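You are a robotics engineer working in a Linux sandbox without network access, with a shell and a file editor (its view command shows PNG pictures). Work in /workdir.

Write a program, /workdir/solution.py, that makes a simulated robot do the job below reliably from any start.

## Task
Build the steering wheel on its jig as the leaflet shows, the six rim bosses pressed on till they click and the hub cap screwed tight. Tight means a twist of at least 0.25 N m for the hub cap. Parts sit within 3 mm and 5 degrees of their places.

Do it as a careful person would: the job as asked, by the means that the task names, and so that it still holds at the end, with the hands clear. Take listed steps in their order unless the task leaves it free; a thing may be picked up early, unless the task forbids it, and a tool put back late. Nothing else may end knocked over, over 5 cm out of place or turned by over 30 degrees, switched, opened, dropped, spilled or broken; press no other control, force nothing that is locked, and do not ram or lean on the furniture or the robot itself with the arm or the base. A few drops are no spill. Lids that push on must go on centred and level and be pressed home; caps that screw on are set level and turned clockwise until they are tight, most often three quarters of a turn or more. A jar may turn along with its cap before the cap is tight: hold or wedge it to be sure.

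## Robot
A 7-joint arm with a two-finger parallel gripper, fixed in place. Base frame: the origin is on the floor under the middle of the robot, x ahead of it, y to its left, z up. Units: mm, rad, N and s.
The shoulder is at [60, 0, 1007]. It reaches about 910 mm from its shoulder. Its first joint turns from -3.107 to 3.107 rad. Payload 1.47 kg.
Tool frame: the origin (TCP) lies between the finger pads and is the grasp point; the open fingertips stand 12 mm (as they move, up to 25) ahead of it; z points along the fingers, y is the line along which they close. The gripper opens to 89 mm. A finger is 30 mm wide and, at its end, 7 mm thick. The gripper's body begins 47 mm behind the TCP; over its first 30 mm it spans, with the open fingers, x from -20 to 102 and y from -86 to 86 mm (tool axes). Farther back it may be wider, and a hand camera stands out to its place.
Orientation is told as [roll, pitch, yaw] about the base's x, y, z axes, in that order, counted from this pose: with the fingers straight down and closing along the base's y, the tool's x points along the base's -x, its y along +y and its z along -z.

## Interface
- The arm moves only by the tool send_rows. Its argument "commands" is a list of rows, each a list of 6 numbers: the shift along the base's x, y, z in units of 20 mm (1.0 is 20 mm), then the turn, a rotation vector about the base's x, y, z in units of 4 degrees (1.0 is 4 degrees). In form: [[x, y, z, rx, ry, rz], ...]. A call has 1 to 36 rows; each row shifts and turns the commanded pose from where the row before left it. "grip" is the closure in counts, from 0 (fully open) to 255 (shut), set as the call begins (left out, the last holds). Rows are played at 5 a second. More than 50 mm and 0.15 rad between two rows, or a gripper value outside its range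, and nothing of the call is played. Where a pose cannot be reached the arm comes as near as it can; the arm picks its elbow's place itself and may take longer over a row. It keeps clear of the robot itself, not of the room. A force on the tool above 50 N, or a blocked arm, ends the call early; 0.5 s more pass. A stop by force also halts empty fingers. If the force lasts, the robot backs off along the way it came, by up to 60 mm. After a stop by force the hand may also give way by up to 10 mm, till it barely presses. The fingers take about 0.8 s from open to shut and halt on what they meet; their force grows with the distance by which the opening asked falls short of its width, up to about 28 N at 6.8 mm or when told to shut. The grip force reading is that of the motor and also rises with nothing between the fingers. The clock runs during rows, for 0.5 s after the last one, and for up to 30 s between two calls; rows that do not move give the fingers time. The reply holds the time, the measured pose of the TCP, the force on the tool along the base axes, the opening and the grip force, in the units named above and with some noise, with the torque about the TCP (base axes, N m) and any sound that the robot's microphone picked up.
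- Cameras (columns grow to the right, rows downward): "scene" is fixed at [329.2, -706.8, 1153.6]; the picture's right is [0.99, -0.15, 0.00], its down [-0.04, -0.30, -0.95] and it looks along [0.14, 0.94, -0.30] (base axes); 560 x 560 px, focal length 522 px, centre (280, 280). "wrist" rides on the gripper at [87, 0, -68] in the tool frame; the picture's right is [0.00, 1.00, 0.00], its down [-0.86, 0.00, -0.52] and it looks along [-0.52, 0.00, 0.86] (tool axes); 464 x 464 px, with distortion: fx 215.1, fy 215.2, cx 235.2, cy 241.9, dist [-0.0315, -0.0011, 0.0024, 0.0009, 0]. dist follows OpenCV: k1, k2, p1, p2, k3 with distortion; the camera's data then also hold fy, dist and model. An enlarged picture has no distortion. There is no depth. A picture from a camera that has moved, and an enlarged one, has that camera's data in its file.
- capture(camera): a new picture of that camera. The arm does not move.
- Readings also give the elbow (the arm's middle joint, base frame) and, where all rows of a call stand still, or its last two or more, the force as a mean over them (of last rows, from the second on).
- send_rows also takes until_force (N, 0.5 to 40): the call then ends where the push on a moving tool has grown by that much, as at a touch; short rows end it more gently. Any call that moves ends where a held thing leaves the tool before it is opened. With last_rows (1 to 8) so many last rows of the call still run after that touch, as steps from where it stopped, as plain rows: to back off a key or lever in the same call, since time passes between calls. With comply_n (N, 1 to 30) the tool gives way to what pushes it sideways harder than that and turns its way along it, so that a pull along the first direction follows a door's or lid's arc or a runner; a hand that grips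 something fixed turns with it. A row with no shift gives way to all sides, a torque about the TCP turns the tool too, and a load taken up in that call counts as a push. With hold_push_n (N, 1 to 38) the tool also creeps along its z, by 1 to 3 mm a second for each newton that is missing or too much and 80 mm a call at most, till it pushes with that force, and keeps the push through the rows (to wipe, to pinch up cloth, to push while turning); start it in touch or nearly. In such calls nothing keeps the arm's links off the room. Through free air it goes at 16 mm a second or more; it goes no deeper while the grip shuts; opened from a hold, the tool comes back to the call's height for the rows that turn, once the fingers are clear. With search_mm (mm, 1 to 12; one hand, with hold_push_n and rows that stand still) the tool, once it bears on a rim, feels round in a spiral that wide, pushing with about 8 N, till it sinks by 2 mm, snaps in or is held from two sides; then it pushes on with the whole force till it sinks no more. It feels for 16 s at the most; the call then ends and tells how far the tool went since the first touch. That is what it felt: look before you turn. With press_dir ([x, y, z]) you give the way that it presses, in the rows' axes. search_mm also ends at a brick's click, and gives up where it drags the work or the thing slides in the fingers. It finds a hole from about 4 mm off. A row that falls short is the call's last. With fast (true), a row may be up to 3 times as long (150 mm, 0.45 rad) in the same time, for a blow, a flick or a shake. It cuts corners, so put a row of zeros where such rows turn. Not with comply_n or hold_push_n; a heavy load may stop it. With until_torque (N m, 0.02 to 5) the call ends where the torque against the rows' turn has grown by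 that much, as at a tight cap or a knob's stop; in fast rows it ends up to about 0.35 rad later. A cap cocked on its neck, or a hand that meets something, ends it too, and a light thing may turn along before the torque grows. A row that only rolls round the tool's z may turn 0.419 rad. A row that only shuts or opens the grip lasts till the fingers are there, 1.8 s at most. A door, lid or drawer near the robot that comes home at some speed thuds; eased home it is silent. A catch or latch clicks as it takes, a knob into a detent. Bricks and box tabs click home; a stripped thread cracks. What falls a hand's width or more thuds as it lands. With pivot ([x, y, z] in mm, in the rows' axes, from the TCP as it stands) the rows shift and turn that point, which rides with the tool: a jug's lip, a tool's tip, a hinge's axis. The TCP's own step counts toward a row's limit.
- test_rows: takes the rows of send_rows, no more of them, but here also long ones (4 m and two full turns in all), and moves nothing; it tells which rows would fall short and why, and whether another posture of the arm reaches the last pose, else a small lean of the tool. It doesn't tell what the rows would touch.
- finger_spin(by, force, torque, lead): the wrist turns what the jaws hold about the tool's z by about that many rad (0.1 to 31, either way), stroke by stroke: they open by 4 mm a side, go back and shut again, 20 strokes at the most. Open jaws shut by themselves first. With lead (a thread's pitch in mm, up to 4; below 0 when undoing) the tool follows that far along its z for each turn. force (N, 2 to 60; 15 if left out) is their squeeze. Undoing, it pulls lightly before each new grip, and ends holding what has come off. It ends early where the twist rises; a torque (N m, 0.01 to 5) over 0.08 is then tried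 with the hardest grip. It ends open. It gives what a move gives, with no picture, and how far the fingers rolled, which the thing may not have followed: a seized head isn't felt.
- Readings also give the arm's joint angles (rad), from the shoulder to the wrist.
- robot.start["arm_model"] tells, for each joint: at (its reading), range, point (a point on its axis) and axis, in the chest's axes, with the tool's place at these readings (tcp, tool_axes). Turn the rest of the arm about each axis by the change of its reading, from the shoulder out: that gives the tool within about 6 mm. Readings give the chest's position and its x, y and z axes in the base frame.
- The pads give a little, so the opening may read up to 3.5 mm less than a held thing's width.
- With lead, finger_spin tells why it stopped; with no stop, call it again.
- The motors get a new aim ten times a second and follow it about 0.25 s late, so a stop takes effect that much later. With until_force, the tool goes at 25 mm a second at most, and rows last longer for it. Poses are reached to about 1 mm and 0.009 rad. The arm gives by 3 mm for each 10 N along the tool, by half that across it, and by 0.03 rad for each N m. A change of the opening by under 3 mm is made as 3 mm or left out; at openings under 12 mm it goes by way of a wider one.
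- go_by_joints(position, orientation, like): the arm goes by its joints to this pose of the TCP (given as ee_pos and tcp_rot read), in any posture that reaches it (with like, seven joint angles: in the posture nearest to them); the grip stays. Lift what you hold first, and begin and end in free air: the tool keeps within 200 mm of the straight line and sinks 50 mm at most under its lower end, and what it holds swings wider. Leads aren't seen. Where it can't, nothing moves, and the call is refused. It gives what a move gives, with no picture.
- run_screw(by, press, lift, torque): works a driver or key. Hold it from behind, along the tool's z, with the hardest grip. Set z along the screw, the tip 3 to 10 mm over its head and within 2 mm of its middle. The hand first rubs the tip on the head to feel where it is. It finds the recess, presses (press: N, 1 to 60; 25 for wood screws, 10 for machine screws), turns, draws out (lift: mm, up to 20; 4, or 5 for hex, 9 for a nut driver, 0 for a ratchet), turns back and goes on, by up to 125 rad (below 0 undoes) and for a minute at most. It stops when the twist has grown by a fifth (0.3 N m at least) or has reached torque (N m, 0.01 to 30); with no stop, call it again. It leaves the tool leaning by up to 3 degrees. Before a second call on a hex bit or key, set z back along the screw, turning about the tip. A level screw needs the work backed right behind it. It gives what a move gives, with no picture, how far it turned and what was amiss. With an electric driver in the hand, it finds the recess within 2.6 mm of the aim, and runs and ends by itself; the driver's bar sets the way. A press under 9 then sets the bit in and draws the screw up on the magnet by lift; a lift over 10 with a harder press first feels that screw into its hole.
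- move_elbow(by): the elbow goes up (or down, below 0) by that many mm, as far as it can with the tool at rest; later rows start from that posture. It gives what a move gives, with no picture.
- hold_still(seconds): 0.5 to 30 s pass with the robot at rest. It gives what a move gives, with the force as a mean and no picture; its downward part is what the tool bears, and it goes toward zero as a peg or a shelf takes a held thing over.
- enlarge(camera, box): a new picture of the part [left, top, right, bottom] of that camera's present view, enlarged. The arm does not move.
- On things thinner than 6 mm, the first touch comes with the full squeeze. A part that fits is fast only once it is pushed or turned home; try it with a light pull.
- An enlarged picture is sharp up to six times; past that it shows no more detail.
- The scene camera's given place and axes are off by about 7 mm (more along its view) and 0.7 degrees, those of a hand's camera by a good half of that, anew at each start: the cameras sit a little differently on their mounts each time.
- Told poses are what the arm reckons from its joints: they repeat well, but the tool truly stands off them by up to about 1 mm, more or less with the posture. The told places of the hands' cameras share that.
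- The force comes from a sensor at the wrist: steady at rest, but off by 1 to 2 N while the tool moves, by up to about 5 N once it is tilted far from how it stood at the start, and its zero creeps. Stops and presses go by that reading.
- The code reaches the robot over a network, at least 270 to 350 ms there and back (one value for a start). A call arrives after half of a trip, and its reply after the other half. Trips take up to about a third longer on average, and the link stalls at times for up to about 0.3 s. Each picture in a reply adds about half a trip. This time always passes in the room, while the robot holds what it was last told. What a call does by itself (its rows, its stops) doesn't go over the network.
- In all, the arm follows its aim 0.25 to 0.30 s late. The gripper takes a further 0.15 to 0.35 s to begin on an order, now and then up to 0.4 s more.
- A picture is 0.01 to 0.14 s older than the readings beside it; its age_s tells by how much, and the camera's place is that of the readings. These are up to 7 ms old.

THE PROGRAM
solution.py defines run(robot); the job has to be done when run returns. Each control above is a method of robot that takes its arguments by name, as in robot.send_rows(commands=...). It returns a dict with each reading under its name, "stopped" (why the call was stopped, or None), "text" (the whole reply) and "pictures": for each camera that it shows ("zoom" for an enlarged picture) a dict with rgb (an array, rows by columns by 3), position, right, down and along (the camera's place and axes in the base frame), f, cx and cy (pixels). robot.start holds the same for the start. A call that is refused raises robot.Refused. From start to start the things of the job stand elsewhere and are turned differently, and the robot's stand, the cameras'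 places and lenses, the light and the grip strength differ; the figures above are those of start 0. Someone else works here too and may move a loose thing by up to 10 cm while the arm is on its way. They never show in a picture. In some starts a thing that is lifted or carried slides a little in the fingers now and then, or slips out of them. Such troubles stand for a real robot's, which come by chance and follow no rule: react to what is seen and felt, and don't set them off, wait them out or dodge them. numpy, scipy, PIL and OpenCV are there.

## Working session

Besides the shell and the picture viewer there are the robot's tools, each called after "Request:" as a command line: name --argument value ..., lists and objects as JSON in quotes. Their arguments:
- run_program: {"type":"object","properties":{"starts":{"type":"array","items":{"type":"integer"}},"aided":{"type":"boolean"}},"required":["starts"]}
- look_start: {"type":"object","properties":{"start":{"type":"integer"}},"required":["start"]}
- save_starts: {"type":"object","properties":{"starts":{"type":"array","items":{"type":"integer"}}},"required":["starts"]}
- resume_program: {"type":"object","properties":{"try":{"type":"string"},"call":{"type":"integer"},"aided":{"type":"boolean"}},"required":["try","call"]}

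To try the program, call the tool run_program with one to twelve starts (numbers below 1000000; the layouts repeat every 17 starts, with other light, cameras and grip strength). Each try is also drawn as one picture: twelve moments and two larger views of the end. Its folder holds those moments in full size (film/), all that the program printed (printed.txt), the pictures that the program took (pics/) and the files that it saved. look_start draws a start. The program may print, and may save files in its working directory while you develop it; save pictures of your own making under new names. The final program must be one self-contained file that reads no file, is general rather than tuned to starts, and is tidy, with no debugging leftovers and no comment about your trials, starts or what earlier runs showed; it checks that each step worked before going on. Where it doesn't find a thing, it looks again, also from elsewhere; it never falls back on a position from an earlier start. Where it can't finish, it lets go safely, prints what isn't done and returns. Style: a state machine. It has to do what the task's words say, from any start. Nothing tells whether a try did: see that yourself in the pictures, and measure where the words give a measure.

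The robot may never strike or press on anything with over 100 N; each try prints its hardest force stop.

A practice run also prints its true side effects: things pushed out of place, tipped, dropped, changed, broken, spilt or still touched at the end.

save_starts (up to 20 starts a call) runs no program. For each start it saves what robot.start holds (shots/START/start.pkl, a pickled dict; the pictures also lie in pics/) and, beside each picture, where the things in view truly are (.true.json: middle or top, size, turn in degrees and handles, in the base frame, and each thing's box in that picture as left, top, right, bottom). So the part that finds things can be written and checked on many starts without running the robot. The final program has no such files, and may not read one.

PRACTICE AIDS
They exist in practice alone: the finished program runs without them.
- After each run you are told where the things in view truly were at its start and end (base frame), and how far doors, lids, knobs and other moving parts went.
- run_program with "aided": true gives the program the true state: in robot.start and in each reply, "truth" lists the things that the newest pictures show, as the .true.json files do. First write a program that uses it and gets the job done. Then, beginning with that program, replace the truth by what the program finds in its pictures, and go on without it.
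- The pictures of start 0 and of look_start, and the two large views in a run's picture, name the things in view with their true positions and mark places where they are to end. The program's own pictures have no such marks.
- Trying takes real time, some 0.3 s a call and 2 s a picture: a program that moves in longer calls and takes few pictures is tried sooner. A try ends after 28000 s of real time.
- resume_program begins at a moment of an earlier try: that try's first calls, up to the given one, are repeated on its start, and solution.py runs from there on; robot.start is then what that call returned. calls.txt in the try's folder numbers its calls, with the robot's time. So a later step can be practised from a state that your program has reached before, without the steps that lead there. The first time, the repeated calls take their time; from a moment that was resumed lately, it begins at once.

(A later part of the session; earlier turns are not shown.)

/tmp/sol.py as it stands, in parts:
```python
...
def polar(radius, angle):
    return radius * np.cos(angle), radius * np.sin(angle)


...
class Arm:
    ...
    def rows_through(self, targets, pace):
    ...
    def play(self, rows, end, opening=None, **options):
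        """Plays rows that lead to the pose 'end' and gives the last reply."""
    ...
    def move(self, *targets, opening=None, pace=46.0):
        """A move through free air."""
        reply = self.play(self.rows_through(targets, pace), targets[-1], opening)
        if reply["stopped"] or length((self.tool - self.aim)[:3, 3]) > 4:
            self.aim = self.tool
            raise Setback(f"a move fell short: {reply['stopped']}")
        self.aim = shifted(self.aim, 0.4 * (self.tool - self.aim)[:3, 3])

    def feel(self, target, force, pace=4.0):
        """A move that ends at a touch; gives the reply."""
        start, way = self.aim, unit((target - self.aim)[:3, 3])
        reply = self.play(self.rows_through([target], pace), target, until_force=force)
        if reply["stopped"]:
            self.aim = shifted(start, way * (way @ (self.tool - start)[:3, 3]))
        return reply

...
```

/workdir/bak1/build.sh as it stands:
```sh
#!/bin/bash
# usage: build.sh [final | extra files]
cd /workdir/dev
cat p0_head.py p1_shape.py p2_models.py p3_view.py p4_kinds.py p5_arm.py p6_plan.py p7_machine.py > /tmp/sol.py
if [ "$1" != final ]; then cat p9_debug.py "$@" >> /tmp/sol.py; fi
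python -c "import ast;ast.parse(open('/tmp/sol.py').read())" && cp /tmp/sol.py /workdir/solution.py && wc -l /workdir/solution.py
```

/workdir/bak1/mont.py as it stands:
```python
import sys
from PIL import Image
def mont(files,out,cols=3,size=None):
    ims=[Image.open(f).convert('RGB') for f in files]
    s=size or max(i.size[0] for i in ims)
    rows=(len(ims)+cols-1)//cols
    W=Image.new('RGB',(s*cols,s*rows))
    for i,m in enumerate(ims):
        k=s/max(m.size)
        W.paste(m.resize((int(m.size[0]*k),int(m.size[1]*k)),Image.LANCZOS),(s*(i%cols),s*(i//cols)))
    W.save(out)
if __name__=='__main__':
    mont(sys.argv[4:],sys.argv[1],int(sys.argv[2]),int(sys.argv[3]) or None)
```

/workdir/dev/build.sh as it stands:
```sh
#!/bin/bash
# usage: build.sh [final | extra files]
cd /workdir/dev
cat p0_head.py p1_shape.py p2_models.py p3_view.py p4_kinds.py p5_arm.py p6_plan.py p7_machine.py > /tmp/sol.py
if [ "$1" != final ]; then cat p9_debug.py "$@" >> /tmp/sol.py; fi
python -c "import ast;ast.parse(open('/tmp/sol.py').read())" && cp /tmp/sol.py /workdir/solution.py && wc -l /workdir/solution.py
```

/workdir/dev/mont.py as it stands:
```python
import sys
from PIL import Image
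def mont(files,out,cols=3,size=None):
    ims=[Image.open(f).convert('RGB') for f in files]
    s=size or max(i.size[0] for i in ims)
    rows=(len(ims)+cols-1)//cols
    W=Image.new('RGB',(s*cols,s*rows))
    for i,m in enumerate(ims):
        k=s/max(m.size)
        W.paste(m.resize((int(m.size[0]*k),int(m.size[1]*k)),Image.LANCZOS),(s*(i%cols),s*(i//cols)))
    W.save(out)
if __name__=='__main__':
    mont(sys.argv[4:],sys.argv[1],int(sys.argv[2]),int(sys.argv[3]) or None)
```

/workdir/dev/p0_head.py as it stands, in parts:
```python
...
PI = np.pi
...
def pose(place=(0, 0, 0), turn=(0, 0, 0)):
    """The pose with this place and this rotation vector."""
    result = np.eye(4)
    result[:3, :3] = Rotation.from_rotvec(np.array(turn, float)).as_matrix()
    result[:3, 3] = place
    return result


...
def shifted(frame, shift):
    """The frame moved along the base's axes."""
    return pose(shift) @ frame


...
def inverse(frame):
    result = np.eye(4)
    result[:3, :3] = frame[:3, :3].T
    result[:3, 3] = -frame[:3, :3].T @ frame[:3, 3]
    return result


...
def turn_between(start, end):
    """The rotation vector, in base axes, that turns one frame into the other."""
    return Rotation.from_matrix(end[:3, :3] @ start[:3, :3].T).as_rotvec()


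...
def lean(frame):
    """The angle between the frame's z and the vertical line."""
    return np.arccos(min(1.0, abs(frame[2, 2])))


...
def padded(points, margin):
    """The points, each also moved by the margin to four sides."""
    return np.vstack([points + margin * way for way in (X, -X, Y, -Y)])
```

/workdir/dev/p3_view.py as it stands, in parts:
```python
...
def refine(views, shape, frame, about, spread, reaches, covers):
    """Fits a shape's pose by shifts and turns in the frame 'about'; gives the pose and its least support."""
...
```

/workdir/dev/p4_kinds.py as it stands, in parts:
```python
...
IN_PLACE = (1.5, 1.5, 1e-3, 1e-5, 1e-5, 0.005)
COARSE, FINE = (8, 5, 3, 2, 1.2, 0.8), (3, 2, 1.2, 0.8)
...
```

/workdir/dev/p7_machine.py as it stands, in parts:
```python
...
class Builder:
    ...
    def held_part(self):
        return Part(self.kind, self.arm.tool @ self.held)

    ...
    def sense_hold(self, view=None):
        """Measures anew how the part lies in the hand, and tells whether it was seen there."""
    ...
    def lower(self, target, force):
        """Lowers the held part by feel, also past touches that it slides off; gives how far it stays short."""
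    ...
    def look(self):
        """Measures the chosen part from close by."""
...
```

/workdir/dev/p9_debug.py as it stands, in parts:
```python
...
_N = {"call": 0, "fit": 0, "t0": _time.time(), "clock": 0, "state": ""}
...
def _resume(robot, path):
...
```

```bash
cd /workdir/runs; sed -n 146,212p 017_start2/printed.txt | cut -c1-190; echo; sed -n 124,143p 017_start8/printed.txt | cut -c1-190;  sed -n 350,367p 017_start8/printed.txt | cut -c1-190
```

```text
   #105 t164 send_ 14 {} p[382.3 -35.  827.9] F[ 0.2  0.  -0.3] Mz0.01 op16.7 q7 -0.419 
== insert real 216 seat 4 twist 0.62
   fit76 spoke sup 0.94 n234 try0/1 d[ 0.09  0.06 -0.02] r[-0.05 -0.06  0.06] at[442.33  -1.59 801.58] h-151 up1.000
   fit77 wheel sup 0.93 n582 d[ 0.21 -0.45 -0.  ] r[-0.   -0.    0.11] at[441.42  -0.91 740.77] h-30 up1.000
   #107 t166 send_ 3 {} p[382.8 -35.3 802.8] F[-0.1  0.  -0.5] Mz0.01 op16.7 q7 -0.471 
   fit78 spoke sup 0.93 n238 try0/1 d[-0.01  0.03  0.04] r[-0.35  0.03  0.1 ] at[442.67  -1.5  776.85] h-150 up1.000
   fit79 wheel sup 0.94 n377 d[ 0.09 -0.3  -0.  ] r[0.   0.   0.07] at[441.34  -0.82 740.77] h-30 up1.000
   #109 t168 send_ 2 {} p[383.1 -35.3 803.2] F[ 0.   0.1 -0.2] Mz0.01 op16.7 q7 -0.483 
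   fit80 spoke sup 0.93 n238 try0/1 d[-0.04  0.01  0.05] r[-0.04 -0.09  0.04] at[442.68  -1.66 776.57] h-150 up1.000
   fit81 wheel sup 0.96 n388 d[ 0.04 -0.46 -0.  ] r[-0.    0.    0.08] at[441.28  -0.97 740.77] h-30 up1.000
   #111 t170 send_ 2 {} p[381.7 -35.6 803.3] F[ 0.   0.  -0.5] Mz0.01 op16.7 q7 -0.482 
   fit82 spoke sup 0.90 n238 try0/4 d[ 0.03 -0.02 -0.01] r[ 0.24 -0.07  0.01] at[441.57  -1.94 776.31] h-150 up1.000
   fit83 wheel sup 0.94 n389 d[ 0.25 -0.33 -0.  ] r[-0.    0.    0.08] at[441.49  -0.84 740.77] h-30 up1.000
   #113 t172 send_ 2 {} p[383.  -35.  803.2] F[-0.1  0.1 -0.2] Mz0.01 op16.7 q7 -0.473 
   #114 t174 send_ 14 {'until_force': 10} p[382.4 -34.4 795. ] F[-0.7  0.2  0.5] Mz0.02 op17.3 q7 -0.492 stopped in row 9: TOUCH
   #115 t176 send_ 9 {'until_force': 10} p[382.8 -34.2 795.1] F[-0.6  0.7  0.4] Mz0.02 op17.3 q7 -0.494 stopped in row 5: TOUCH
gap 9.179609882041632
INSERT: the spoke stays 9.2 mm over its seat
== recover real 235 
   #116 t178 send_ 3 {} p[382.4 -35.5 828. ] F[ 0.1  0.1 -0.2] Mz0.01 op16.7 q7 -0.433 
== carry real 237 
   fit84 spoke sup 0.95 n249 try1/2 d[-0.46 -0.37 -0.  ] r[-1.46  5.81 -0.03] at[442.29  -1.58 808.08] h-150 up0.994
   #118 t180 send_ 3 {} p[384.8 -35.  827.7] F[ 0.  -0.3 -0.4] Mz0.01 op16.7 q7 -0.461 
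== insert real 241 seat 4 twist 0.63
   fit85 spoke sup 0.89 n247 try1/4 d[ 0.1   0.21 -0.18] r[-1.36  0.05  0.02] at[442.3   -2.01 801.32] h-150 up1.000
   fit86 wheel sup 0.93 n557 d[ 0.03 -0.4  -0.  ] r[ 0.   -0.    0.08] at[441.28  -0.92 740.77] h-30 up1.000
   #120 t182 send_ 3 {} p[384.5 -36.2 802.4] F[-0.1 -0.4 -0.1] Mz0.0 op16.7 q7 -0.543 
   fit87 spoke sup 0.93 n247 try0/1 d[-0.03  0.01  0.05] r[-0.53 -0.05  0.17] at[441.92  -3.17 775.72] h-150 up1.000
   fit88 wheel sup 0.90 n370 d[ 0.1  -0.27 -0.  ] r[-0.    0.    0.07] at[441.35  -0.79 740.77] h-30 up1.000
   #122 t184 send_ 2 {} p[385.1 -35.7 802.4] F[ 0.  -0.1 -0.4] Mz0.0 op16.7 q7 -0.564 
   fit89 spoke sup 0.91 n245 try0/1 d[-0.02 -0.04 -0.01] r[ 0.23 -0.06  0.02] at[442.38  -2.08 775.86] h-150 up1.000
   fit90 wheel sup 0.87 n367 d[ 0.11 -0.27 -0.  ] r[-0.    0.    0.06] at[441.36  -0.81 740.77] h-30 up1.000
   #124 t186 send_ 2 {} p[385.1 -35.7 802.4] F[-0.2 -0.1 -0.2] Mz0.01 op16.7 q7 -0.564 
   fit91 spoke sup 0.93 n245 try0/1 d[-0.02 -0.02  0.02] r[0.12 0.02 0.02] at[442.36  -2.08 775.86] h-150 up1.000
   fit92 wheel sup 0.86 n367 d[ 0.1  -0.27 -0.  ] r[-0.    0.    0.05] at[441.37  -0.81 740.77] h-30 up1.000
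   #126 t188 send_ 2 {} p[385.1 -35.7 802.4] F[ 0.1 -0.2 -0.2] Mz0.0 op16.7 q7 -0.564 
   #127 t191 send_ 14 {'until_force': 10} p[384.1 -34.4 793.2] F[-1.5  1.2  1.5] Mz0.04 op17.3 q7 -0.583 stopped in row 11: TOUCH
   #128 t192 send_ 8 {'until_force': 10} p[384.7 -34.4 793.2] F[-1.7  3.2  1.1] Mz-0.06 op17.3 q7 -0.593 stopped in row 4: TOUCH
gap 7.572588130622421
INSERT: the spoke stays 7.6 mm over its seat
== recover real 263 
   #129 t194 send_ 3 {} p[384.7 -35.8 828.2] F[-0.2 -0.5  0. ] Mz-0.01 op17.3 q7 -0.494 
== carry real 265 
   fit93 spoke sup 0.88 n199 try6/9 d[-0.23 -0.08  0.22] r[-1.83  8.95  0.81] at[443.28  -3.49 811.95] h-152 up0.987
   #131 t196 send_ 4 {} p[388.1 -34.7 827.5] F[ 0.2 -0.9 -0.4] Mz-0.04 op17.3 q7 -0.511 
== insert real 269 seat 4 twist 0.64
   fit94 spoke sup 0.90 n197 try0/4 d[ 0.03  0.27 -0.14] r[-1.45 -0.04  0.02] at[442.29  -2.84 800.25] h-150 up0.999
   fit95 wheel sup 0.88 n521 d[-0.02 -0.24 -0.  ] r[ 0.   -0.    0.05] at[441.25  -0.79 740.77] h-30 up1.000
   #133 t198 send_ 3 {} p[386.9 -35.4 801.6] F[-0.1 -0.9 -0.5] Mz-0.04 op17.3 q7 -0.581 
   fit96 spoke sup 0.92 n198 try0/1 d[-0.15  0.05  0.19] r[-0.09 -0.02  0.01] at[441.79  -3.67 775.11] h-151 up1.000
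   fit97 wheel sup 0.89 n342 d[-0.03 -0.16 -0.  ] r[ 0.   -0.    0.01] at[441.27  -0.77 740.77] h-30 up1.000
   #135 t200 send_ 2 {} p[388.1 -34.6 802.1] F[-0.3 -0.8 -0.3] Mz-0.03 op17.3 q7 -0.579 
   fit98 spoke sup 0.92 n198 try0/1 d[ 0.05  0.   -0.07] r[ 0.02  0.06 -0.04] at[442.45  -2.51 775.03] h-151 up1.000
   fit99 wheel sup 0.83 n331 d[ 0.23 -0.02 -0.  ] r[-0.    0.    0.01] at[441.54  -0.63 740.77] h-30 up1.000
   #137 t202 send_ 2 {} p[388.  -34.7 802.1] F[-0.2 -0.8 -0.3] Mz-0.03 op17.3 q7 -0.579 
   fit100 spoke sup 0.92 n198 try0/1 d[0.01 0.01 0.  ] r[-0. -0.  0.] at[442.46  -2.51 775.02] h-151 up1.000
   fit101 wheel sup 0.83 n331 d[ 0.25 -0.02 -0.  ] r[-0.  0.  0.] at[441.56  -0.64 740.77] h-30 up1.000
   #139 t204 send_ 2 {} p[388.  -34.7 802.1] F[-0.1 -0.8 -0.6] Mz-0.03 op17.3 q7 -0.579 
   #140 t207 send_ 14 {'until_force': 10} p[387.3 -33.3 790.4] F[-1.  -0.4  0.8] Mz0.0 op17.3 q7 -0.607 stopped in row 12: TOUCH
   #141 t209 send_ 6 {'until_force': 10} p[387.4 -33.4 790.4] F[-3.2  1.   1.5] Mz0.05 op17.3 q7 -0.613 stopped in row 4: TOUCH
gap 5.192121475328236
INSERT: the spoke stays 5.2 mm over its seat
== recover real 290 
   #142 t211 send_ 4 {} p[388.  -34.3 826.7] F[ 0.  -0.6 -0.4] Mz-0.02 op17.3 q7 -0.553 
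== park real 293 
   #143 t215 send_ 10 {} p[ 521.4 -252.9  799.1] F[ 0.  -1.1  0.2] Mz-0.02 op17.3 q7 -1.936 
   fit102 spoke sup 0.85 n172 try2/4 d[-1.39 -0.31 -1.51] r[-0.85  2.46  0.05] at[ 520.5 -190.6  777.8] h-91 up0.999

== grip real 181 
   #91 t140 send_ 3 {'grip': 163} p[192.  682.4 798.2] F[ 0.  -0.3  0. ] Mz-0.01 op31.9 q7 0.393 
   fit62 spoke sup 0.87 n316 try0/4 d[0.12 0.09 0.  ] r[-0.   -0.    0.04] at[238.71 732.35 740.17] h-133 up1.000
   #93 t143 send_ 8 {'until_force': 6} p[192.4 682.3 767.2] F[-0.1 -0.2  0.1] Mz-0.01 op31.9 q7 0.389 
   #94 t145 send_ 1 {'grip': 254} p[192.4 682.3 767.5] F[ 0.2 -0.3  0.1] Mz-0.01 op16.7 q7 0.389 
   #95 t146 send_ 4 {} p[192.1 682.  800. ] F[ 0.  -0.2 -0.6] Mz-0.01 op16.7 q7 0.382 
== carry real 190 
   fit63 spoke sup 0.92 n221 try0/1 d[-0.15 -0.24 -0.04] r[-0.5   0.28  0.14] at[239.08 732.67 773.01] h-133 up1.000
   #97 t150 send_ 12 {} p[281.8 329.2 826.7] F[-0.2 -0.3 -0.2] Mz-0.01 op16.7 q7 0.698 
== insert real 196 seat 0 twist -0.71
   fit64 spoke sup 0.87 n214 try0/4 d[ 0.14 -0.1  -0.13] r[0.5  0.03 0.14] at[348.51 347.71 799.59] h-165 up1.000
   fit65 wheel sup 0.90 n586 d[ 0.43  0.25 -0.  ] r[-0.    0.    0.04] at[347.4  346.48 740.17] h-165 up1.000
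   #99 t152 send_ 3 {} p[281.8 328.4 801.7] F[ 0.1 -0.3  0.1] Mz-0.01 op16.7 q7 0.607 
   fit66 spoke sup 0.86 n219 try2/4 d[-0.41  0.21  0.33] r[-1.25 -0.07 -0.09] at[348.06 346.01 774.16] h-165 up1.000
   fit67 wheel sup 0.92 n384 d[ 0.37  0.13 -0.  ] r[-0.    0.    0.03] at[347.35 346.35 740.17] h-165 up1.000
   #101 t154 send_ 2 {} p[282.  328.8 802. ] F[ 0.  -0.4 -0.3] Mz-0.01 op16.7 q7 0.595 
   #102 t158 send_ 14 {'until_force': 10} p[280.9 328.4 790.8] F[-3.  -1.4  2.5] Mz-0.02 op16.7 q7 0.538 stopped in row 12: TOUCH
   #103 t159 send_ 6 {'until_force': 10} p[281.  328.3 790.8] F[-3.1 -1.7  2.6] Mz-0.02 op16.7 q7 0.539 stopped in row 4: TOUCH
gap 5.442106723670122
INSERT: the spoke stays 5.4 mm over its seat
   #248 t401 send_ 8 {'until_force': 6} p[406.6 150.9 768.2] F[-0.4 -0.1 -0.2] Mz-0.01 op44.5 q7 -0.431 
   #249 t403 send_ 1 {'grip': 254} p[406.5 151.  768.3] F[-0.4 -0.2  0. ] Mz-0.01 op29.3 q7 -0.431 
   #250 t404 send_ 4 {} p[406.6 150.8 799.9] F[-0.5  0.  -0.4] Mz-0.02 op29.3 q7 -0.291 
== carry real 523 
   fit131 segment sup 0.92 n224 try0/1 d[-0.81 -0.1   0.36] r[-0.06  0.11  0.5 ] at[339.95 234.54 771.12] h-51 up1.000
   #252 t407 send_ 6 {} p[374.9 242.9 828. ] F[-0.4 -0.1 -0.5] Mz-0.01 op29.3 q7 0.398 
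== insert real 528 seat 1 twist -0.40
   fit132 segment sup 0.93 n225 try0/1 d[-0.02 -0.03 -0.06] r[ 0.24 -0.05 -0.06] at[348.09 346.61 800.68] h-75 up1.000
   fit133 wheel sup 0.78 n730 d[ 0.2   0.44 -0.  ] r[-0.   -0.    0.11] at[346.99 346.56 740.17] h-165 up1.000
   #254 t409 send_ 4 {} p[375.1 242.5 802.1] F[-0.3 -0.2 -0.5] Mz-0.01 op29.3 q7 0.353 
   fit134 segment sup 0.92 n222 try0/1 d[-0.1  -0.07  0.3 ] r[ 0.35 -0.03  0.07] at[348.52 346.32 773.58] h-75 up1.000
   fit135 wheel sup 0.82 n431 d[ 0.51  0.54 -0.  ] r[-0.   -0.    0.03] at[347.45 346.7  740.17] h-165 up1.000
   #256 t411 send_ 2 {} p[376.1 243.4 802. ] F[-0.2 -0.1 -0.6] Mz-0.01 op29.3 q7 0.349 
   #257 t414 send_ 13 {'until_force': 10} p[375.6 243.6 795. ] F[-0.4 -0.1 -0.4] Mz0.0 op29.3 q7 0.344 stopped in row 9: TOUCH
   #258 t416 send_ 8 {'until_force': 10} p[375.6 243.6 791. ] F[-1.2 -0.9  1.1] Mz-0.01 op29.6 q7 0.332 stopped in row 7: TOUCH
   #259 t418 send_ 5 {'until_force': 10} p[375.4 243.3 790.5] F[-0.7 -0.7  1.8] Mz-0.01 op29.6 q7 0.335 stopped in row 4: TOUCH
gap 3.692029576639243
INSERT: the rim segment stays 3.7 mm over its seat
```

```bash
cd /workdir/runs; sed -n 246,264p 017_start5/printed.txt | cut -c1-170; echo; sed -n 121,134p 017_start6/printed.txt | cut -c1-170; echo; sed -n 666,682p 017_start6/printed.txt | cut -c1-170; echo;  sed -n 180,187p 017_start4/printed.txt | cut -c1-170; for s in 1:161 1:201 5:204 5:567 6:805; do sed -n "$((${s#*:}-3)),$((${s#*:}+8))p" 017_start${s%:*}/printed.txt | grep -E "fit|== look" | cut -c1-150; echo; done
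```

```text
   #171 t258 send_ 8 {'until_force': 6} p[ 61.  535.8 767.5] F[0.1 0.3 0.2] Mz-0.01 op32.3 q7 0.744 
   #172 t260 send_ 1 {'grip': 254} p[ 61.  535.8 767.4] F[0.3 0.5 0.2] Mz-0.01 op17.3 q7 0.742 
   #173 t262 send_ 4 {} p[ 61.2 536.3 799.8] F[ 0.2  0.5 -0.4] Mz-0.02 op17.3 q7 0.742 
== carry real 358 
   fit110 spoke sup 0.93 n222 try0/1 d[ 1.18 -0.13 -0.48] r[0.12 0.09 0.17] at[107.3  587.02 772.84] h-132 up1.000
   #175 t264 send_ 14 {} p[196.1 493.2 827.1] F[-0.3  0.6  0.2] Mz-0.03 op0.0 q7 0.049 stopped in row 5: the held thing left the tool; the commanded pose is now the measu
CARRY: a move fell short: stopped in row 5: the held thing left the tool; the commanded pose is now the measured one
== recover real 362 
   #176 t265 send_ 1 {'grip': 163} p[196.1 493.3 827.3] F[0.3 0.3 0.5] Mz-0.02 op32.0 q7 0.047 
   #177 t266 send_ 1 {} p[196.3 494.1 867.1] F[0.2 0.6 0.5] Mz-0.02 op32.0 q7 0.044 
== survey real 365 
   #178 t269 send_ 5 {'grip': 1} p[193.3 483.4 969.9] F[-0.2  0.  -0.1] Mz-0.03 op88.0 q7 -0.023 
   fit111 spoke sup 0.92 n366 try0/1 d[ 0.71  1.07 -0.  ] r[-0.   -0.    0.24] at[220.46 537.17 740.17] h-151 up1.000
== choose real 371 
== look real 371 spoke at [136.66 490.43 753.17] r496 fetch False lean 0 twist -0.86 open 32 site [68.5 -0.   3. ]
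   #181 t273 send_ 9 {'grip': 1} p[160.2 504.2 837.8] F[0.3 0.3 0.1] Mz-0.02 op88.0 q7 0.906 
   fit112 spoke sup 0.96 n393 try0/1 d[ 0.71 -0.76  0.  ] r[ 0.   -0.   -0.07] at[221.22 536.3  740.17] h-151 up1.000
== grip real 375 
   #183 t276 send_ 3 {'grip': 163} p[161.3 503.6 798.1] F[0.2 0.3 0.1] Mz-0.01 op32.3 q7 0.897 

   #86 t124 send_ 4 {} p[431.1 527.8 800.8] F[0.5 0.1 0. ] Mz-0.01 op17.7 q7 0.876 
== carry real 165 
   fit72 spoke sup 0.92 n364 try0/1 d[ 0.61 -0.58  0.4 ] r[ 0.06 -0.08 -1.02] at[362.23 520.01 771.12] h5 up1.000
   #88 t127 send_ 18 {} p[538.5 300.1 827.8] F[ 0.2  0.3 -0.1] Mz0.0 op0.0 q7 0.674 stopped in row 8: the held thing left the tool; the commanded pose is now the measured
CARRY: a move fell short: stopped in row 8: the held thing left the tool; the commanded pose is now the measured one
== recover real 171 
   #89 t129 send_ 1 {'grip': 163} p[538.4 300.  827.6] F[0.4 0.2 0.2] Mz0.0 op32.0 q7 0.674 
   #90 t130 send_ 1 {} p[538.1 300.2 867.4] F[ 0.2 -0.3 -0.3] Mz-0.01 op32.0 q7 0.684 
== survey real 173 
   #91 t133 send_ 8 {'grip': 1} p[581.1 304.6 969.8] F[ 0.2 -0.3 -0.2] Mz0.0 op88.7 q7 -0.007 
   fit73 spoke sup 0.92 n455 try1/2 d[-3.84 -0.96  0.  ] r[-0.    0.    0.02] at[453.53 254.44 739.77] h-179 up1.000
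   fit74 spoke sup 0.86 n427 try1/4 d[2.22 0.49 0.  ] r[-0.   -0.    6.94] at[422.05 400.47 739.77] h-8 up1.000
   fit75 spoke sup 0.83 n385 try0/4 d[-2.05 -0.34  0.  ] r[-0.   -0.    0.72] at[714.44 233.81 739.77] h172 up1.000
   fit76 spoke sup 0.86 n401 try1/4 d[-0.48 -2.26  0.  ] r[-0.    0.    4.39] at[526.36 437.32 739.77] h-29 up1.000

   #462 t716 send_ 1 {'grip': 254} p[ 688.8 -444.2  769.3] F[0.5 0.  0.2] Mz-0.03 op25.7 q7 -0.086 
   #463 t718 send_ 4 {} p[ 688.4 -444.1  801.4] F[ 0.5  0.1 -1.4] Mz-0.04 op25.7 q7 -0.082 
== carry real 1153 
   fit246 boss sup 0.96 n99 try0/1 d[-0.48 -1.16  0.23] r[0.02 0.29 0.72] at[ 684.87 -442.09  771.74] h-36 up1.000
== park real 1154 
   #465 t720 send_ 5 {} p[ 576.7 -369.2  801. ] F[0.7 0.1 0.1] Mz-0.05 op0.0 q7 -0.154 stopped in row 5: the held thing left the tool; the commanded pose is now the measu
PARK: a move fell short: stopped in row 5: the held thing left the tool; the commanded pose is now the measured one
== recover real 1157 
   #466 t722 send_ 1 {'grip': 132} p[ 576.9 -369.3  801.1] F[ 0.5 -0.1  0. ] Mz-0.03 op42.3 q7 -0.154 
   #467 t723 send_ 1 {} p[ 568.3 -362.4  839.7] F[ 0.6 -0.3 -0.1] Mz-0.02 op42.3 q7 -0.134 
== survey real 1160 
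   #468 t726 send_ 5 {'grip': 1} p[ 585.8 -377.   970.2] F[ 0.3 -0.1  0.1] Mz-0.03 op88.7 q7 -0.087 
   fit247 boss sup 0.96 n137 try1/2 d[ 0.74  1.4  -0.  ] r[-0.    0.    0.01] at[ 585.99 -374.6   739.77] h0 up1.000
== choose real 1164 
== look real 1164 rim boss at [ 585.99 -374.6   745.77] r646 fetch False lean 0 twist -0.00 open 43 site [-0.   0.   1.5]
   #471 t729 send_ 5 {'grip': 1} p[ 585.6 -374.5  835.4] F[ 0.3 -0.1 -0.1] Mz-0.02 op88.7 q7 -0.093 
   fit248 boss sup 0.98 n145 try0/1 d[ 0.03 -0.1  -0.  ] r[-0. -0.  0.] at[ 586.02 -374.71  739.77] h-35 up1.000

   #124 t191 send_ 1 {'grip': 254} p[400.5 494.9 768.8] F[-0.1  0.2  0. ] Mz-0.02 op17.6 q7 -1.974 
   #125 t193 send_ 4 {} p[401.7 494.9 801.1] F[ 0.   0.  -0.7] Mz-0.01 op16.8 q7 -1.977 
== carry real 249 
   fit94 spoke sup 0.87 n341 try0/4 d[0.43 0.02 0.3 ] r[-0.26 -0.07 -0.27] at[469.19 486.55 772.32] h173 up1.000
   #127 t200 send_ 29 {} p[501.3 117.4 828.5] F[ 0.   0.3 -0.3] Mz-0.01 op16.8 q7 0.642 
== insert real 259 seat 4 twist -0.77
   fit95 spoke sup 0.88 n339 try0/4 d[ 0.07 -0.02 -0.6 ] r[ 3.89 -2.57 -0.05] at[442.58 151.26 803.73] h-29 up0.997
INSERT: the spoke has slid in the hand
== look real 240 spoke at [366.19 568.45 753.37] r646 fetch False lean 0 twist -2.13 open 32 site [68.5 -0.   3. ]
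   fit75 spoke sup 0.42 n390 try1/4 d[1.78 3.07 0.  ] r[ 0.    0.   -2.93] at[321.42 655.42 740.37] h-61 up1.000
   fit76 spoke sup 0.84 n409 try0/4 d[-0.01 -1.2   0.  ] r[-0.   -0.    1.22] at[523.45 686.9  740.37] h-96 up1.000
   fit77 spoke sup 0.78 n376 try0/4 d[ 0.23 -1.17 -0.  ] r[-0.    0.    0.21] at[320.69 653.65 740.37] h-58 up1.000
   fit78 spoke sup 0.42 n414 try1/4 d[ 0.86 -3.09  0.  ] r[-0.   -0.   -0.05] at[433.55 471.48 740.37] h122 up1.000

== look real 309 spoke at [684.24 365.37 753.37] r723 fetch False lean 5 twist -1.89 open 32 site [68.31  0.58  3.12]
   fit87 spoke sup 0.38 n428 try1/4 d[ 2.54  0.28 -0.  ] r[-0.   -0.   -3.68] at[669.78 460.08 740.37] h-80 up1.000
   fit88 cap sup 0.88 n427 try1/5 d[-0.58  1.99  0.  ] r[-0.    0.    8.14] at[528.59 337.3  740.37] h8 up1.000
   fit89 spoke sup 0.80 n371 try0/4 d[-0.22 -1.3   0.  ] r[-0.    0.   -0.19] at[667.5  457.72 740.37] h-76 up1.000

== look real 286 spoke at [186.23 418.31 753.17] r437 fetch False lean 0 twist -1.57 open 32 site [68.5 -0.   3. ]
   fit97 spoke sup 0.50 n382 try1/4 d[ 1.11 -2.8   0.  ] r[0.   0.   2.51] at[ 92.96 432.82 740.17] h-10 up1.000
   fit98 spoke sup 0.87 n454 try0/4 d[-0.75 -0.    0.  ] r[ 0.    0.   -0.61] at[107.4  588.68 740.17] h-132 up1.000
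   fit99 spoke sup 0.82 n385 try0/4 d[ 0.04 -0.75  0.  ] r[-0.    0.    0.16] at[ 91.84 434.95 740.17] h-13 up1.000

== look real 921 rim boss at [655.42 -11.96 746.17] r596 fetch False lean 0 twist 0.00 open 43 site [ 0.  -0.   1.5]
   fit201 boss sup 0.41 n145 try1/2 d[ 5.82  2.33 -0.  ] r[0. 0. 0.] at[661.25  -9.63 740.17] h-1 up1.000
   fit202 boss sup 0.97 n147 try0/1 d[-0.5   1.16  0.  ] r[ 0.   -0.   -0.01] at[635.03  79.59 740.17] h-0 up1.000
   fit203 boss sup 0.95 n135 try0/1 d[0.02 0.79 0.  ] r[ 0. -0. -0.] at[664.05  -9.29 740.17] h-0 up1.000
   fit204 boss sup 0.93 n137 try0/1 d[ 0.87  0.59 -0.  ] r[ 0.   -0.    0.01] at[692.39 -85.73 740.17] h0 up1.000

== look real 1441 hub cap at [612.67 135.54 752.62] r569 fetch False lean 0 twist 0.08 open 47 site [-0.  -0.   5.5]
   fit280 cap sup 0.20 n431 try1/2 d[-4.03  0.48  0.  ] r[ 0.    0.   -9.24] at[608.64 136.03 739.77] h9 up1.000
   fit281 cap sup 0.92 n450 try1/2 d[ 3.82  5.94 -0.  ] r[-0.   -0.   12.55] at[601.79 164.08 739.77] h13 up1.000
== look real 1450 hub cap at [601.79 164.08 752.62] r566 fetch False lean 0 twist -0.08 open 47 site [-0.   0.   5.5]
```

```bash
cd /workdir/runs; python ../dev/mont.py /tmp/m.jpg 3 464 017_start1/fit0075.jpg 017_start1/fit0087.jpg 017_start5/fit0097.jpg 017_start5/fit0201.jpg 017_start6/fit0280.jpg 017_start1/fit0078.jpg; sed -n 157,175p 017_start1/printed.txt | cut -c1-170
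```

```text
== choose real 240 
== look real 240 spoke at [366.19 568.45 753.37] r646 fetch False lean 0 twist -2.13 open 32 site [68.5 -0.   3. ]
   #118 t180 send_ 17 {'grip': 1} p[351.9 591.4 838.5] F[0.  0.6 0. ] Mz-0.01 op88.9 q7 2.091 
   fit75 spoke sup 0.42 n390 try1/4 d[1.78 3.07 0.  ] r[ 0.    0.   -2.93] at[321.42 655.42 740.37] h-61 up1.000
LOOK: the spoke isn't where it was
== recover real 246 
   #120 t182 send_ 1 {'grip': 0} p[351.8 591.4 838.4] F[ 0.   0.5 -0.1] Mz-0.01 op88.9 q7 2.091 
   #121 t184 send_ 1 {} p[351.6 591.8 877.2] F[ 0.   0.6 -0.5] Mz0.0 op88.9 q7 2.094 
== survey real 249 
   #122 t190 send_ 18 {'grip': 1} p[376.2 582.6 971.2] F[-0.2  0.6  0.3] Mz-0.04 op88.9 q7 0.089 
   fit76 spoke sup 0.84 n409 try0/4 d[-0.01 -1.2   0.  ] r[-0.   -0.    1.22] at[523.45 686.9  740.37] h-96 up1.000
   fit77 spoke sup 0.78 n376 try0/4 d[ 0.23 -1.17 -0.  ] r[-0.    0.    0.21] at[320.69 653.65 740.37] h-58 up1.000
   fit78 spoke sup 0.42 n414 try1/4 d[ 0.86 -3.09  0.  ] r[-0.   -0.   -0.05] at[433.55 471.48 740.37] h122 up1.000
== choose real 264 
== look real 264 spoke at [371.27 572.11 753.37] r651 fetch False lean 0 twist -2.12 open 32 site [68.5  0.   3. ]
   #126 t199 send_ 18 {'grip': 1} p[357.8 596.2 838.9] F[ 0.   0.4 -0.2] Mz0.0 op88.9 q7 2.087 
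   fit79 spoke sup 0.84 n403 try0/4 d[-0.38  0.84 -0.  ] r[-0.   -0.    0.14] at[320.11 654.36 740.37] h-58 up1.000
== grip real 269 
   #128 t202 send_ 3 {'grip': 163} p[356.8 596.5 797.7] F[-0.1  0.4  0. ] Mz-0.01 op31.5 q7 2.086 
```

View /tmp/m.jpg

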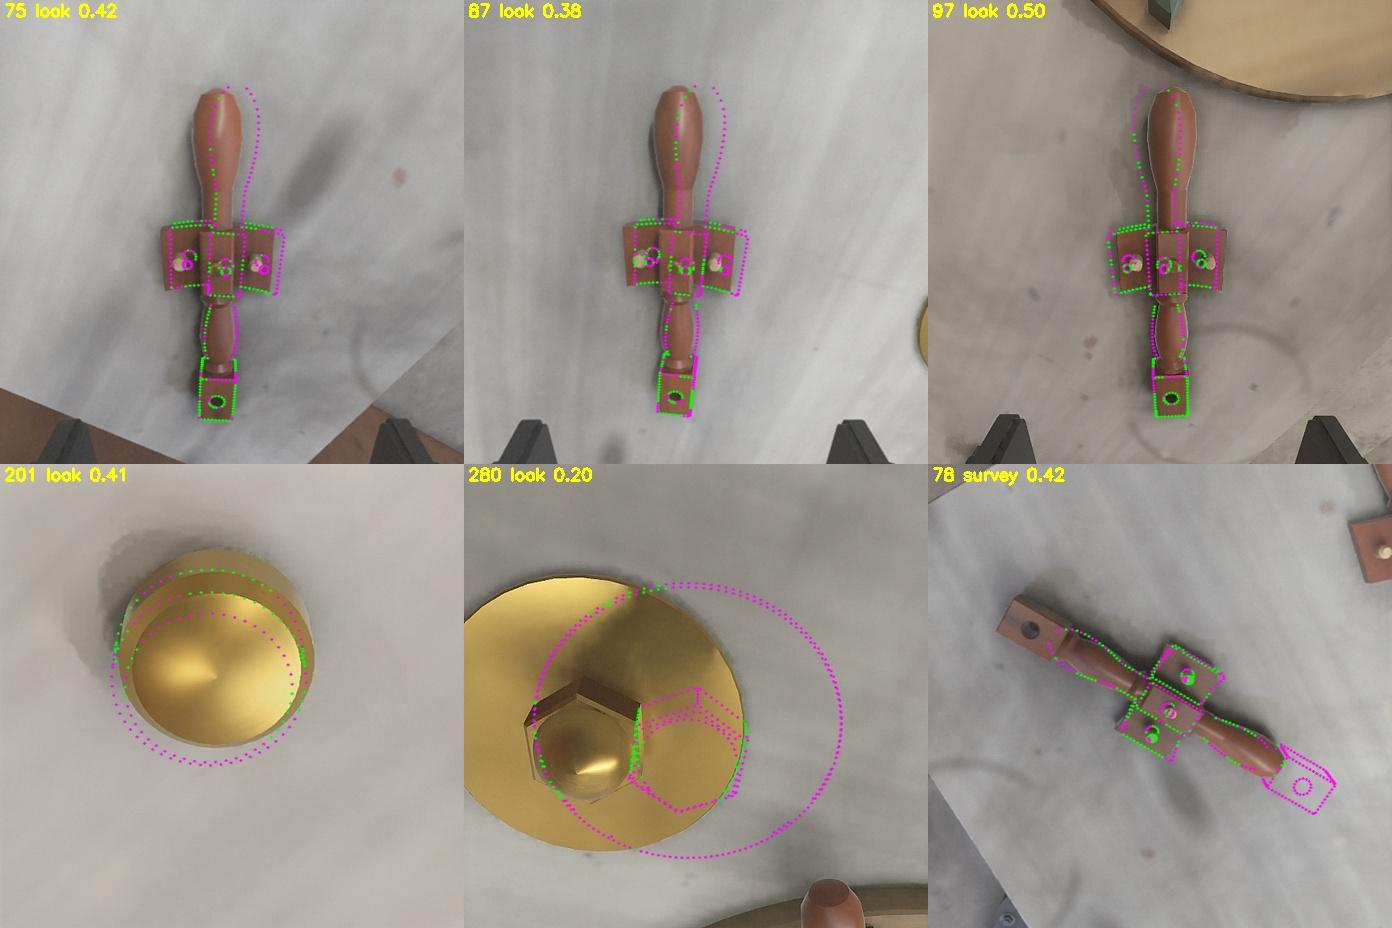

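```bash
cd /workdir/dev; ls ../runs/017_start2/ck01[0-1]*; cat > /tmp/x_ins.py <<'E'

def _align(b):
    arm, bench, kind, seated = b.arm, b.bench, b.kind, b.seated_part
    for _ in range(2):
        view = arm.look(padded(np.vstack([b.held_part.hull, seated.hull]), 10))
        b.sense_hold(view)
        jig, support = refine([view], bench.wheel, bench.jig, pose(seated.middle), IN_PLACE, FINE[1:], [(kind.shape, b.held_part.pose, 1.5)])
        target = shifted(jig @ b.seat.pose, Z * (kind.entry + 4)) @ inverse(b.held)
        arm.move(target, pace=10)
    return target

def _m1(b, target):
    arm = b.arm
    end = shifted(target, -Z * 3)
    r = arm.play(arm.rows_through([end], 1.5), end, until_force=10, comply_n=2)
    return arm.tool[2, 3] - target[2, 3]

def _m2(b, target):
    arm = b.arm
    for k in range(6):
        touched = arm.feel(shifted(target, -Z * 3), 4 if k < 4 else 8, pace=1.5)["stopped"]
        gap = arm.tool[2, 3] - target[2, 3]
        if not touched or gap < 1:
            break
        shift = np.clip((arm.force - b.f0)[:2] * 0.35, -0.8, 0.8)
        target = shifted(target, (*shift, 0))
        arm.aim = shifted(arm.aim, (*shift, 0))
    return gap

def _m3(b, target):
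    arm = b.arm
    top = arm.aim[2, 3] - target[2, 3]
    hs = np.arange(top - 3, -3, -0.5)
    way = [shifted(target, (*polar(1.0, k * PI / 3), h)) for k, h in enumerate(hs)]
    r = arm.play(arm.rows_through(way, 4.0), way[-1], until_force=10)
    return arm.tool[2, 3] - target[2, 3]

def run(robot):
    import glob
    b, state = _resume(robot, "/workdir/runs/017_start2/ck0105_insert.pk")
    arm = b.arm
    for off in ((0, 0), (1.2, 0), (0, -1.2), (-1.2, 0), (0, 1.2)):
        for name, m in (("comply", _m1), ("force", _m2), ("dither", _m3), ("plain", lambda b, t: b.lower(t, 10))):
            try:
                t = shifted(_align(b), (*off, 0))
                pitch0 = np.degrees(lean(b.held))
                arm.move(t, pace=10)
                b.f0 = arm.force
                t0 = _N["clock"]
                gap = m(b, shifted(t, -Z * (b.kind.entry + 4)))
                print(f"RESULT {off} {name} gap {gap:.1f} pitch0 {pitch0:.1f} xy {(arm.tool - t)[:2, 3]} turn {np.degrees(turn_between(t, arm.tool))} F {arm.force} dt {_N['clock'] - t0:.1f}")
            except Setback as s:
                print("RESULT", off, name, s)
            arm.aim = arm.tool
            up = shifted(arm.aim, Z * (t[2, 3] - arm.aim[2, 3]))
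            arm.play(arm.rows_through([up], 5), up)
            arm.aim = arm.tool
E
./build.sh /tmp/x_ins.py
```

```text
../runs/017_start2/ck0103_carry.pk
../runs/017_start2/ck0105_insert.pk
../runs/017_start2/ck0115_recover.pk
../runs/017_start2/ck0116_carry.pk
../runs/017_start2/ck0118_insert.pk
1679 /workdir/solution.py
```

Request:
resume_program --try "017_start2" --call 105

```text
start 2: the program ran to its end; ended at 393 s after 160 calls; force stops 0; side effects: wheel spoke is still touched; picture: runs/018_start2/film.png
truly, at the start (base frame, mm): wheel spoke middle [581.0, 521.0, 753.0], turned 18.0 degrees; wheel spoke middle [360.0, 355.0, 753.0], turned -167.0 degrees; wheel spoke middle [341.0, 529.0, 753.0], turned 124.0 degrees; wheel spoke middle [562.0, 220.0, 753.0], turned -154.0 degrees; wheel spoke middle [545.0, 325.0, 753.0], turned 178.0 degrees; wheel spoke middle [624.0, 427.0, 753.0], turned 178.0 degrees; rim segment middle [340.0, -177.0, 750.0], turned -174.0 degrees; rim segment middle [326.0, -509.0, 750.0], turned 17.0 degrees; rim segment middle [621.0, -139.0, 750.0], turned 112.0 degrees; rim segment middle [614.0, -229.0, 750.0], turned -98.0 degrees; rim segment middle [675.0, -445.0, 750.0], turned 164.0 degrees; rim segment middle [465.0, -419.0, 750.0], turned -153.0 degrees; rim boss middle [336.0, -294.0, 746.0], turned 29.0 degrees; rim boss middle [284.0, -205.0, 746.0], turned 11.0 degrees; rim boss middle [637.0, -350.0, 746.0], turned -33.0 degrees; rim boss middle [462.0, -279.0, 746.0], turned -108.0 degrees
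truly, at the end (base frame, mm): wheel spoke middle [581.0, 521.0, 753.0], turned 18.0 degrees; wheel spoke middle [360.0, 355.0, 753.0], turned -167.0 degrees; wheel spoke middle [523.0, 48.0, 771.0], turned 30.0 degrees; wheel spoke middle [358.0, 47.0, 771.0], turned 150.0 degrees; wheel spoke middle [359.0, -47.0, 789.0], turned -150.0 degrees; rim segment middle [340.0, -177.0, 750.0], turned -174.0 degrees; rim segment middle [326.0, -509.0, 750.0], turned 17.0 degrees; rim segment middle [621.0, -139.0, 750.0], turned 112.0 degrees; rim segment middle [614.0, -229.0, 750.0], turned -98.0 degrees; rim segment middle [675.0, -445.0, 750.0], turned 164.0 degrees; rim segment middle [465.0, -419.0, 750.0], turned -153.0 degrees; rim boss middle [336.0, -294.0, 746.0], turned 29.0 degrees; rim boss middle [284.0, -205.0, 746.0], turned 11.0 degrees; rim boss middle [637.0, -350.0, 746.0], turned -33.0 degrees; rim boss middle [462.0, -279.0, 746.0], turned -108.0 degrees; rim boss middle [546.0, -573.0, 746.0], turned 51.0 degrees
 8} p[390.5 -32.9 783.9] F[-0.9 -1.   0.4] Mz-0.03 op17.3 q7 -0.677 stopped in row 9: TOUCH
RESULT (0, 1.2) force gap -0.5 pitch0 26.8 xy [-0.92 -0.96] turn [0.05 0.09 0.22] F [-0.9 -1.   0.4] dt 9.1
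   #250 t366 send_ 4 {} p[391.8 -31.7 801.2] F[-0.1 -1.  -0.2] Mz-0.06 op17.3 q7 -0.658 
   fit148 spoke sup 0.88 n153 try0/4 d[ 0.21  0.01 -0.23] r[-0.06 -0.09  0.09] at[442.49   0.05 775.41] h-150 up1.000
   fit149 wheel sup 0.86 n277 d[ 0.29 -0.   -0.  ] r[-0.    0.   -0.01] at[441.61  -0.64 740.77] h-30 up1.000
   #252 t368 send_ 1 {} p[391.7 -34.1 801.9] F[-0.3 -0.7 -0.2] Mz-0.04 op17.3 q7 -0.661 
   fit150 spoke sup 0.88 n153 try0/4 d[ 0.17 -0.03 -0.14] r[ 0.02 -0.01  0.03] at[442.36  -2.28 776.18] h-150 up1.000
   fit151 wheel sup 0.84 n274 d[ 0.17 -0.06 -0.  ] r[-0.    0.   -0.01] at[441.49  -0.7  740.77] h-30 up1.000
   #254 t370 send_ 1 {} p[390.7 -33.7 800.8] F[-0.2 -0.6 -0.5] Mz-0.04 op17.3 q7 -0.66 
   #255 t371 send_ 1 {} p[391.7 -32.1 801.8] F[-0.1 -1.  -0.2] Mz-0.06 op17.3 q7 -0.656 
   #256 t379 send_ 35 {'until_force': 10} p[390.4 -32.9 783.8] F[-3.2 -0.6  6.5] Mz-0.02 op17.3 q7 -0.677 
RESULT (0, 1.2) dither gap -0.4 pitch0 26.7 xy [-0.96 -0.66] turn [0.12 0.22 0.05] F [-3.2 -0.6  6.5] dt 7.9
   #257 t381 send_ 4 {} p[391.  -33.1 798.9] F[ 0.1 -1.  -0.3] Mz-0.07 op17.3 q7 -0.658 
   fit152 spoke sup 0.85 n151 try0/4 d[-0.4  -0.01  0.35] r[ 0.24  0.1  -0.09] at[441.52  -1.17 773.32] h-150 up1.000
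   fit153 wheel sup 0.92 n253 d[ 0.11  0.2  -0.  ] r[ 0.   -0.   -0.02] at[441.43  -0.45 740.77] h-30 up1.000
   #259 t382 send_ 1 {} p[391.8 -33.4 802. ] F[ 0.  -0.9 -0.4] Mz-0.06 op17.3 q7 -0.651 
   fit154 spoke sup 0.89 n152 try0/4 d[ 0.06  0.01 -0.06] r[-0.1  -0.05  0.02] at[442.22  -1.73 776.36] h-150 up1.000
   fit155 wheel sup 0.90 n272 d[ 0.23  0.1  -0.  ] r[ 0.   -0.   -0.01] at[441.55  -0.54 740.77] h-30 up1.000
   #261 t384 send_ 1 {} p[391.8 -33.4 801.9] F[ 0.  -0.7 -0.5] Mz-0.03 op17.3 q7 -0.649 
   #262 t385 send_ 1 {} p[390.9 -32.1 800.7] F[-0.4 -0.9 -0.4] Mz-0.05 op17.3 q7 -0.648 
   #263 t388 send_ 14 {'until_force': 10} p[391.  -32.4 795.1] F[-1.7 -2.   1.1] Mz-0.03 op17.3 q7 -0.653 stopped in row 8: TOUCH
   #264 t391 send_ 10 {'until_force': 10} p[390.3 -32.3 783.7] F[-3.4 -2.8  2.1] Mz-0.02 op17.3 q7 -0.667 stopped in row 10: TOUCH
RESULT (0, 1.2) plain gap -0.7 pitch0 26.7 xy [-1.49 -0.46] turn [ 0.16  0.17 -0.23] F [-3.4 -2.8  2.1] dt 5.7
   #265 t393 send_ 4 {} p[391.6 -32.1 801.2] F[-0.2 -0.9 -0.3] Mz-0.07 op17.3 q7 -0.649
```

```bash
cd /workdir/runs; grep RESULT 018_start2/printed.txt; grep comply 018_start2/printed.txt | grep '#' | cut -c1-330
```

```text
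RESULT (0, 0) comply gap 0.0 pitch0 0.4 xy [-0.11  0.58] turn [ 0.11 -0.13  0.  ] F [-4.   1.3  7.4] dt 3.6
RESULT (0, 0) force gap 0.5 pitch0 0.8 xy [-0.4   0.66] turn [ 0.33 -0.02 -0.09] F [-0.3  1.  -0.3] dt 7.8
RESULT (0, 0) dither gap 0.0 pitch0 5.9 xy [-0.46  0.63] turn [0.   0.07 0.24] F [0.7 1.8 4.3] dt 7.7
RESULT (0, 0) plain gap 0.2 pitch0 6.3 xy [-0.11  0.74] turn [0.02 0.12 0.03] F [-0.9  0.5  0.2] dt 4.0
RESULT (1.2, 0) comply gap 8.9 pitch0 6.6 xy [-0.87  0.75] turn [0.49 0.11 0.1 ] F [-0.8  0.2 -0.4] dt 2.5
RESULT (1.2, 0) force gap 8.2 pitch0 11.7 xy [-0.4   0.34] turn [0.2  0.04 0.19] F [-0.9  0.   0.5] dt 9.7
RESULT (1.2, 0) dither gap 12.1 pitch0 16.2 xy [0.62 0.78] turn [-0.23 -0.27  0.4 ] F [-0.6 -0.6  0. ] dt 3.4
RESULT (1.2, 0) plain gap 9.3 pitch0 21.0 xy [-0.18  0.97] turn [ 0.29 -0.18  0.13] F [-0.7 -0.8  0. ] dt 4.4
RESULT (0, -1.2) comply gap 13.1 pitch0 25.8 xy [ 0.15 -0.57] turn [ 0.15 -0.05 -0.25] F [-0.1 -1.  -0.6] dt 2.0
RESULT (0, -1.2) force gap 12.2 pitch0 25.8 xy [0.42 0.22] turn [ 0.18 -0.61 -0.11] F [-0.3 -1.1  0.1] dt 9.4
RESULT (0, -1.2) dither gap 10.9 pitch0 26.7 xy [-0.35  1.59] turn [0.49 0.02 0.27] F [-0.8 -0.7  0.7] dt 3.7
RESULT (0, -1.2) plain gap 12.9 pitch0 26.9 xy [ 0.35 -0.04] turn [-0.05  0.11 -0.05] F [-0.3 -0.9  0.5] dt 3.8
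RESULT (-1.2, 0) comply gap -0.1 pitch0 27.3 xy [ 0.3  -0.03] turn [ 0.38 -0.06  0.06] F [ 0.  -0.6  0.2] dt 4.0
RESULT (-1.2, 0) force gap -0.3 pitch0 27.0 xy [-0.31  0.52] turn [ 0.02 -0.27 -0.04] F [-0.5 -0.7  0.5] dt 3.8
RESULT (-1.2, 0) dither gap -0.1 pitch0 27.1 xy [0.37 0.26] turn [ 0.09 -0.02 -0.01] F [ 0.3 -1.5  3.4] dt 8.0
RESULT (-1.2, 0) plain gap 0.3 pitch0 27.2 xy [0.6  0.48] turn [0.14 0.25 0.02] F [0.  0.1 0.9] dt 3.9
RESULT (0, 1.2) comply gap -0.4 pitch0 26.9 xy [-0.71 -0.37] turn [-0.01  0.04  0.22] F [-3.2 -1.5  6.2] dt 3.7
RESULT (0, 1.2) force gap -0.5 pitch0 26.8 xy [-0.92 -0.96] turn [0.05 0.09 0.22] F [-0.9 -1.   0.4] dt 9.1
RESULT (0, 1.2) dither gap -0.4 pitch0 26.7 xy [-0.96 -0.66] turn [0.12 0.22 0.05] F [-3.2 -0.6  6.5] dt 7.9
RESULT (0, 1.2) plain gap -0.7 pitch0 26.7 xy [-1.49 -0.46] turn [ 0.16  0.17 -0.23] F [-3.4 -2.8  2.1] dt 5.7
   #111 t172 send_ 14 {'until_force': 10, 'comply_n': 2} p[382.4 -34.7 786. ] F[-4.   1.3  7.4] Mz-0.02 op16.7 q7 -0.52 
   #142 t219 send_ 14 {'until_force': 10, 'comply_n': 2} p[384.3 -35.8 794.1] F[-0.8  0.2 -0.4] Mz-0.03 op17.3 q7 -0.698 stopped in row 9: TOUCH
   #176 t262 send_ 14 {'until_force': 10, 'comply_n': 2} p[390.1 -35.4 797. ] F[-0.1 -1.  -0.6] Mz-0.05 op17.3 q7 -0.642 stopped in row 6: TOUCH
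   #210 t305 send_ 14 {'until_force': 10, 'comply_n': 2} p[390.  -33.6 783.8] F[ 0.  -0.6  0.2] Mz-0.05 op17.3 q7 -0.686 stopped in row 14: TOUCH
   #238 t350 send_ 14 {'until_force': 10, 'comply_n': 2} p[390.5 -32.4 783.9] F[-3.2 -1.5  6.2] Mz-0.05 op17.3 q7 -0.672 
```

```bash
cd /workdir/dev; cat > /tmp/x_ins.py <<'E'

def run(robot):
    b, state = _resume(robot, "/workdir/runs/017_start2/ck0105_insert.pk")
    arm = b.arm
    def go(tag, *ts, pace=10, **o):
        arm.play(arm.rows_through(ts, pace), ts[-1], **o)
        r = arm.tool
        arm.look()
        print("RESULT", tag, "err", (arm.tool - arm.aim)[:3, 3], "reading", (r - arm.aim)[:3, 3], "turn", np.degrees(turn_between(arm.aim, arm.tool)))
    for shift in ((0, 0, 40), (130, 40, 40)):
        t = shifted(b.arm.aim if shift[0] == 0 else base, shift)
        if shift[0] == 0: base = b.arm.aim
        go("start", shifted(t, Z * 25), pace=40)
        go("down25", t)
        for k in range(4):
            t = shifted(t, (0.4, 0, 0)); go("x+.4", t)
        for k in range(4):
            t = shifted(t, (0, 0.4, 0)); go("y+.4", t)
        go("feel13", shifted(t, -Z * 8), pace=1.5, until_force=10)
        go("feel13b", shifted(t, -Z * 16), pace=1.5, until_force=10)
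        for d in ((0, 0), (0, 0), (-0.6, 0), (0, -0.6), (0.6, 0), (0, 0.6)):
            t = shifted(t, (*d, 0)); go(f"updown {d}", shifted(t, Z * 6), t, pace=3)
        go("feel13", shifted(t, -Z * 8), pace=1.5, until_force=10)
E
./build.sh /tmp/x_ins.py
```

```text
1645 /workdir/solution.py
```

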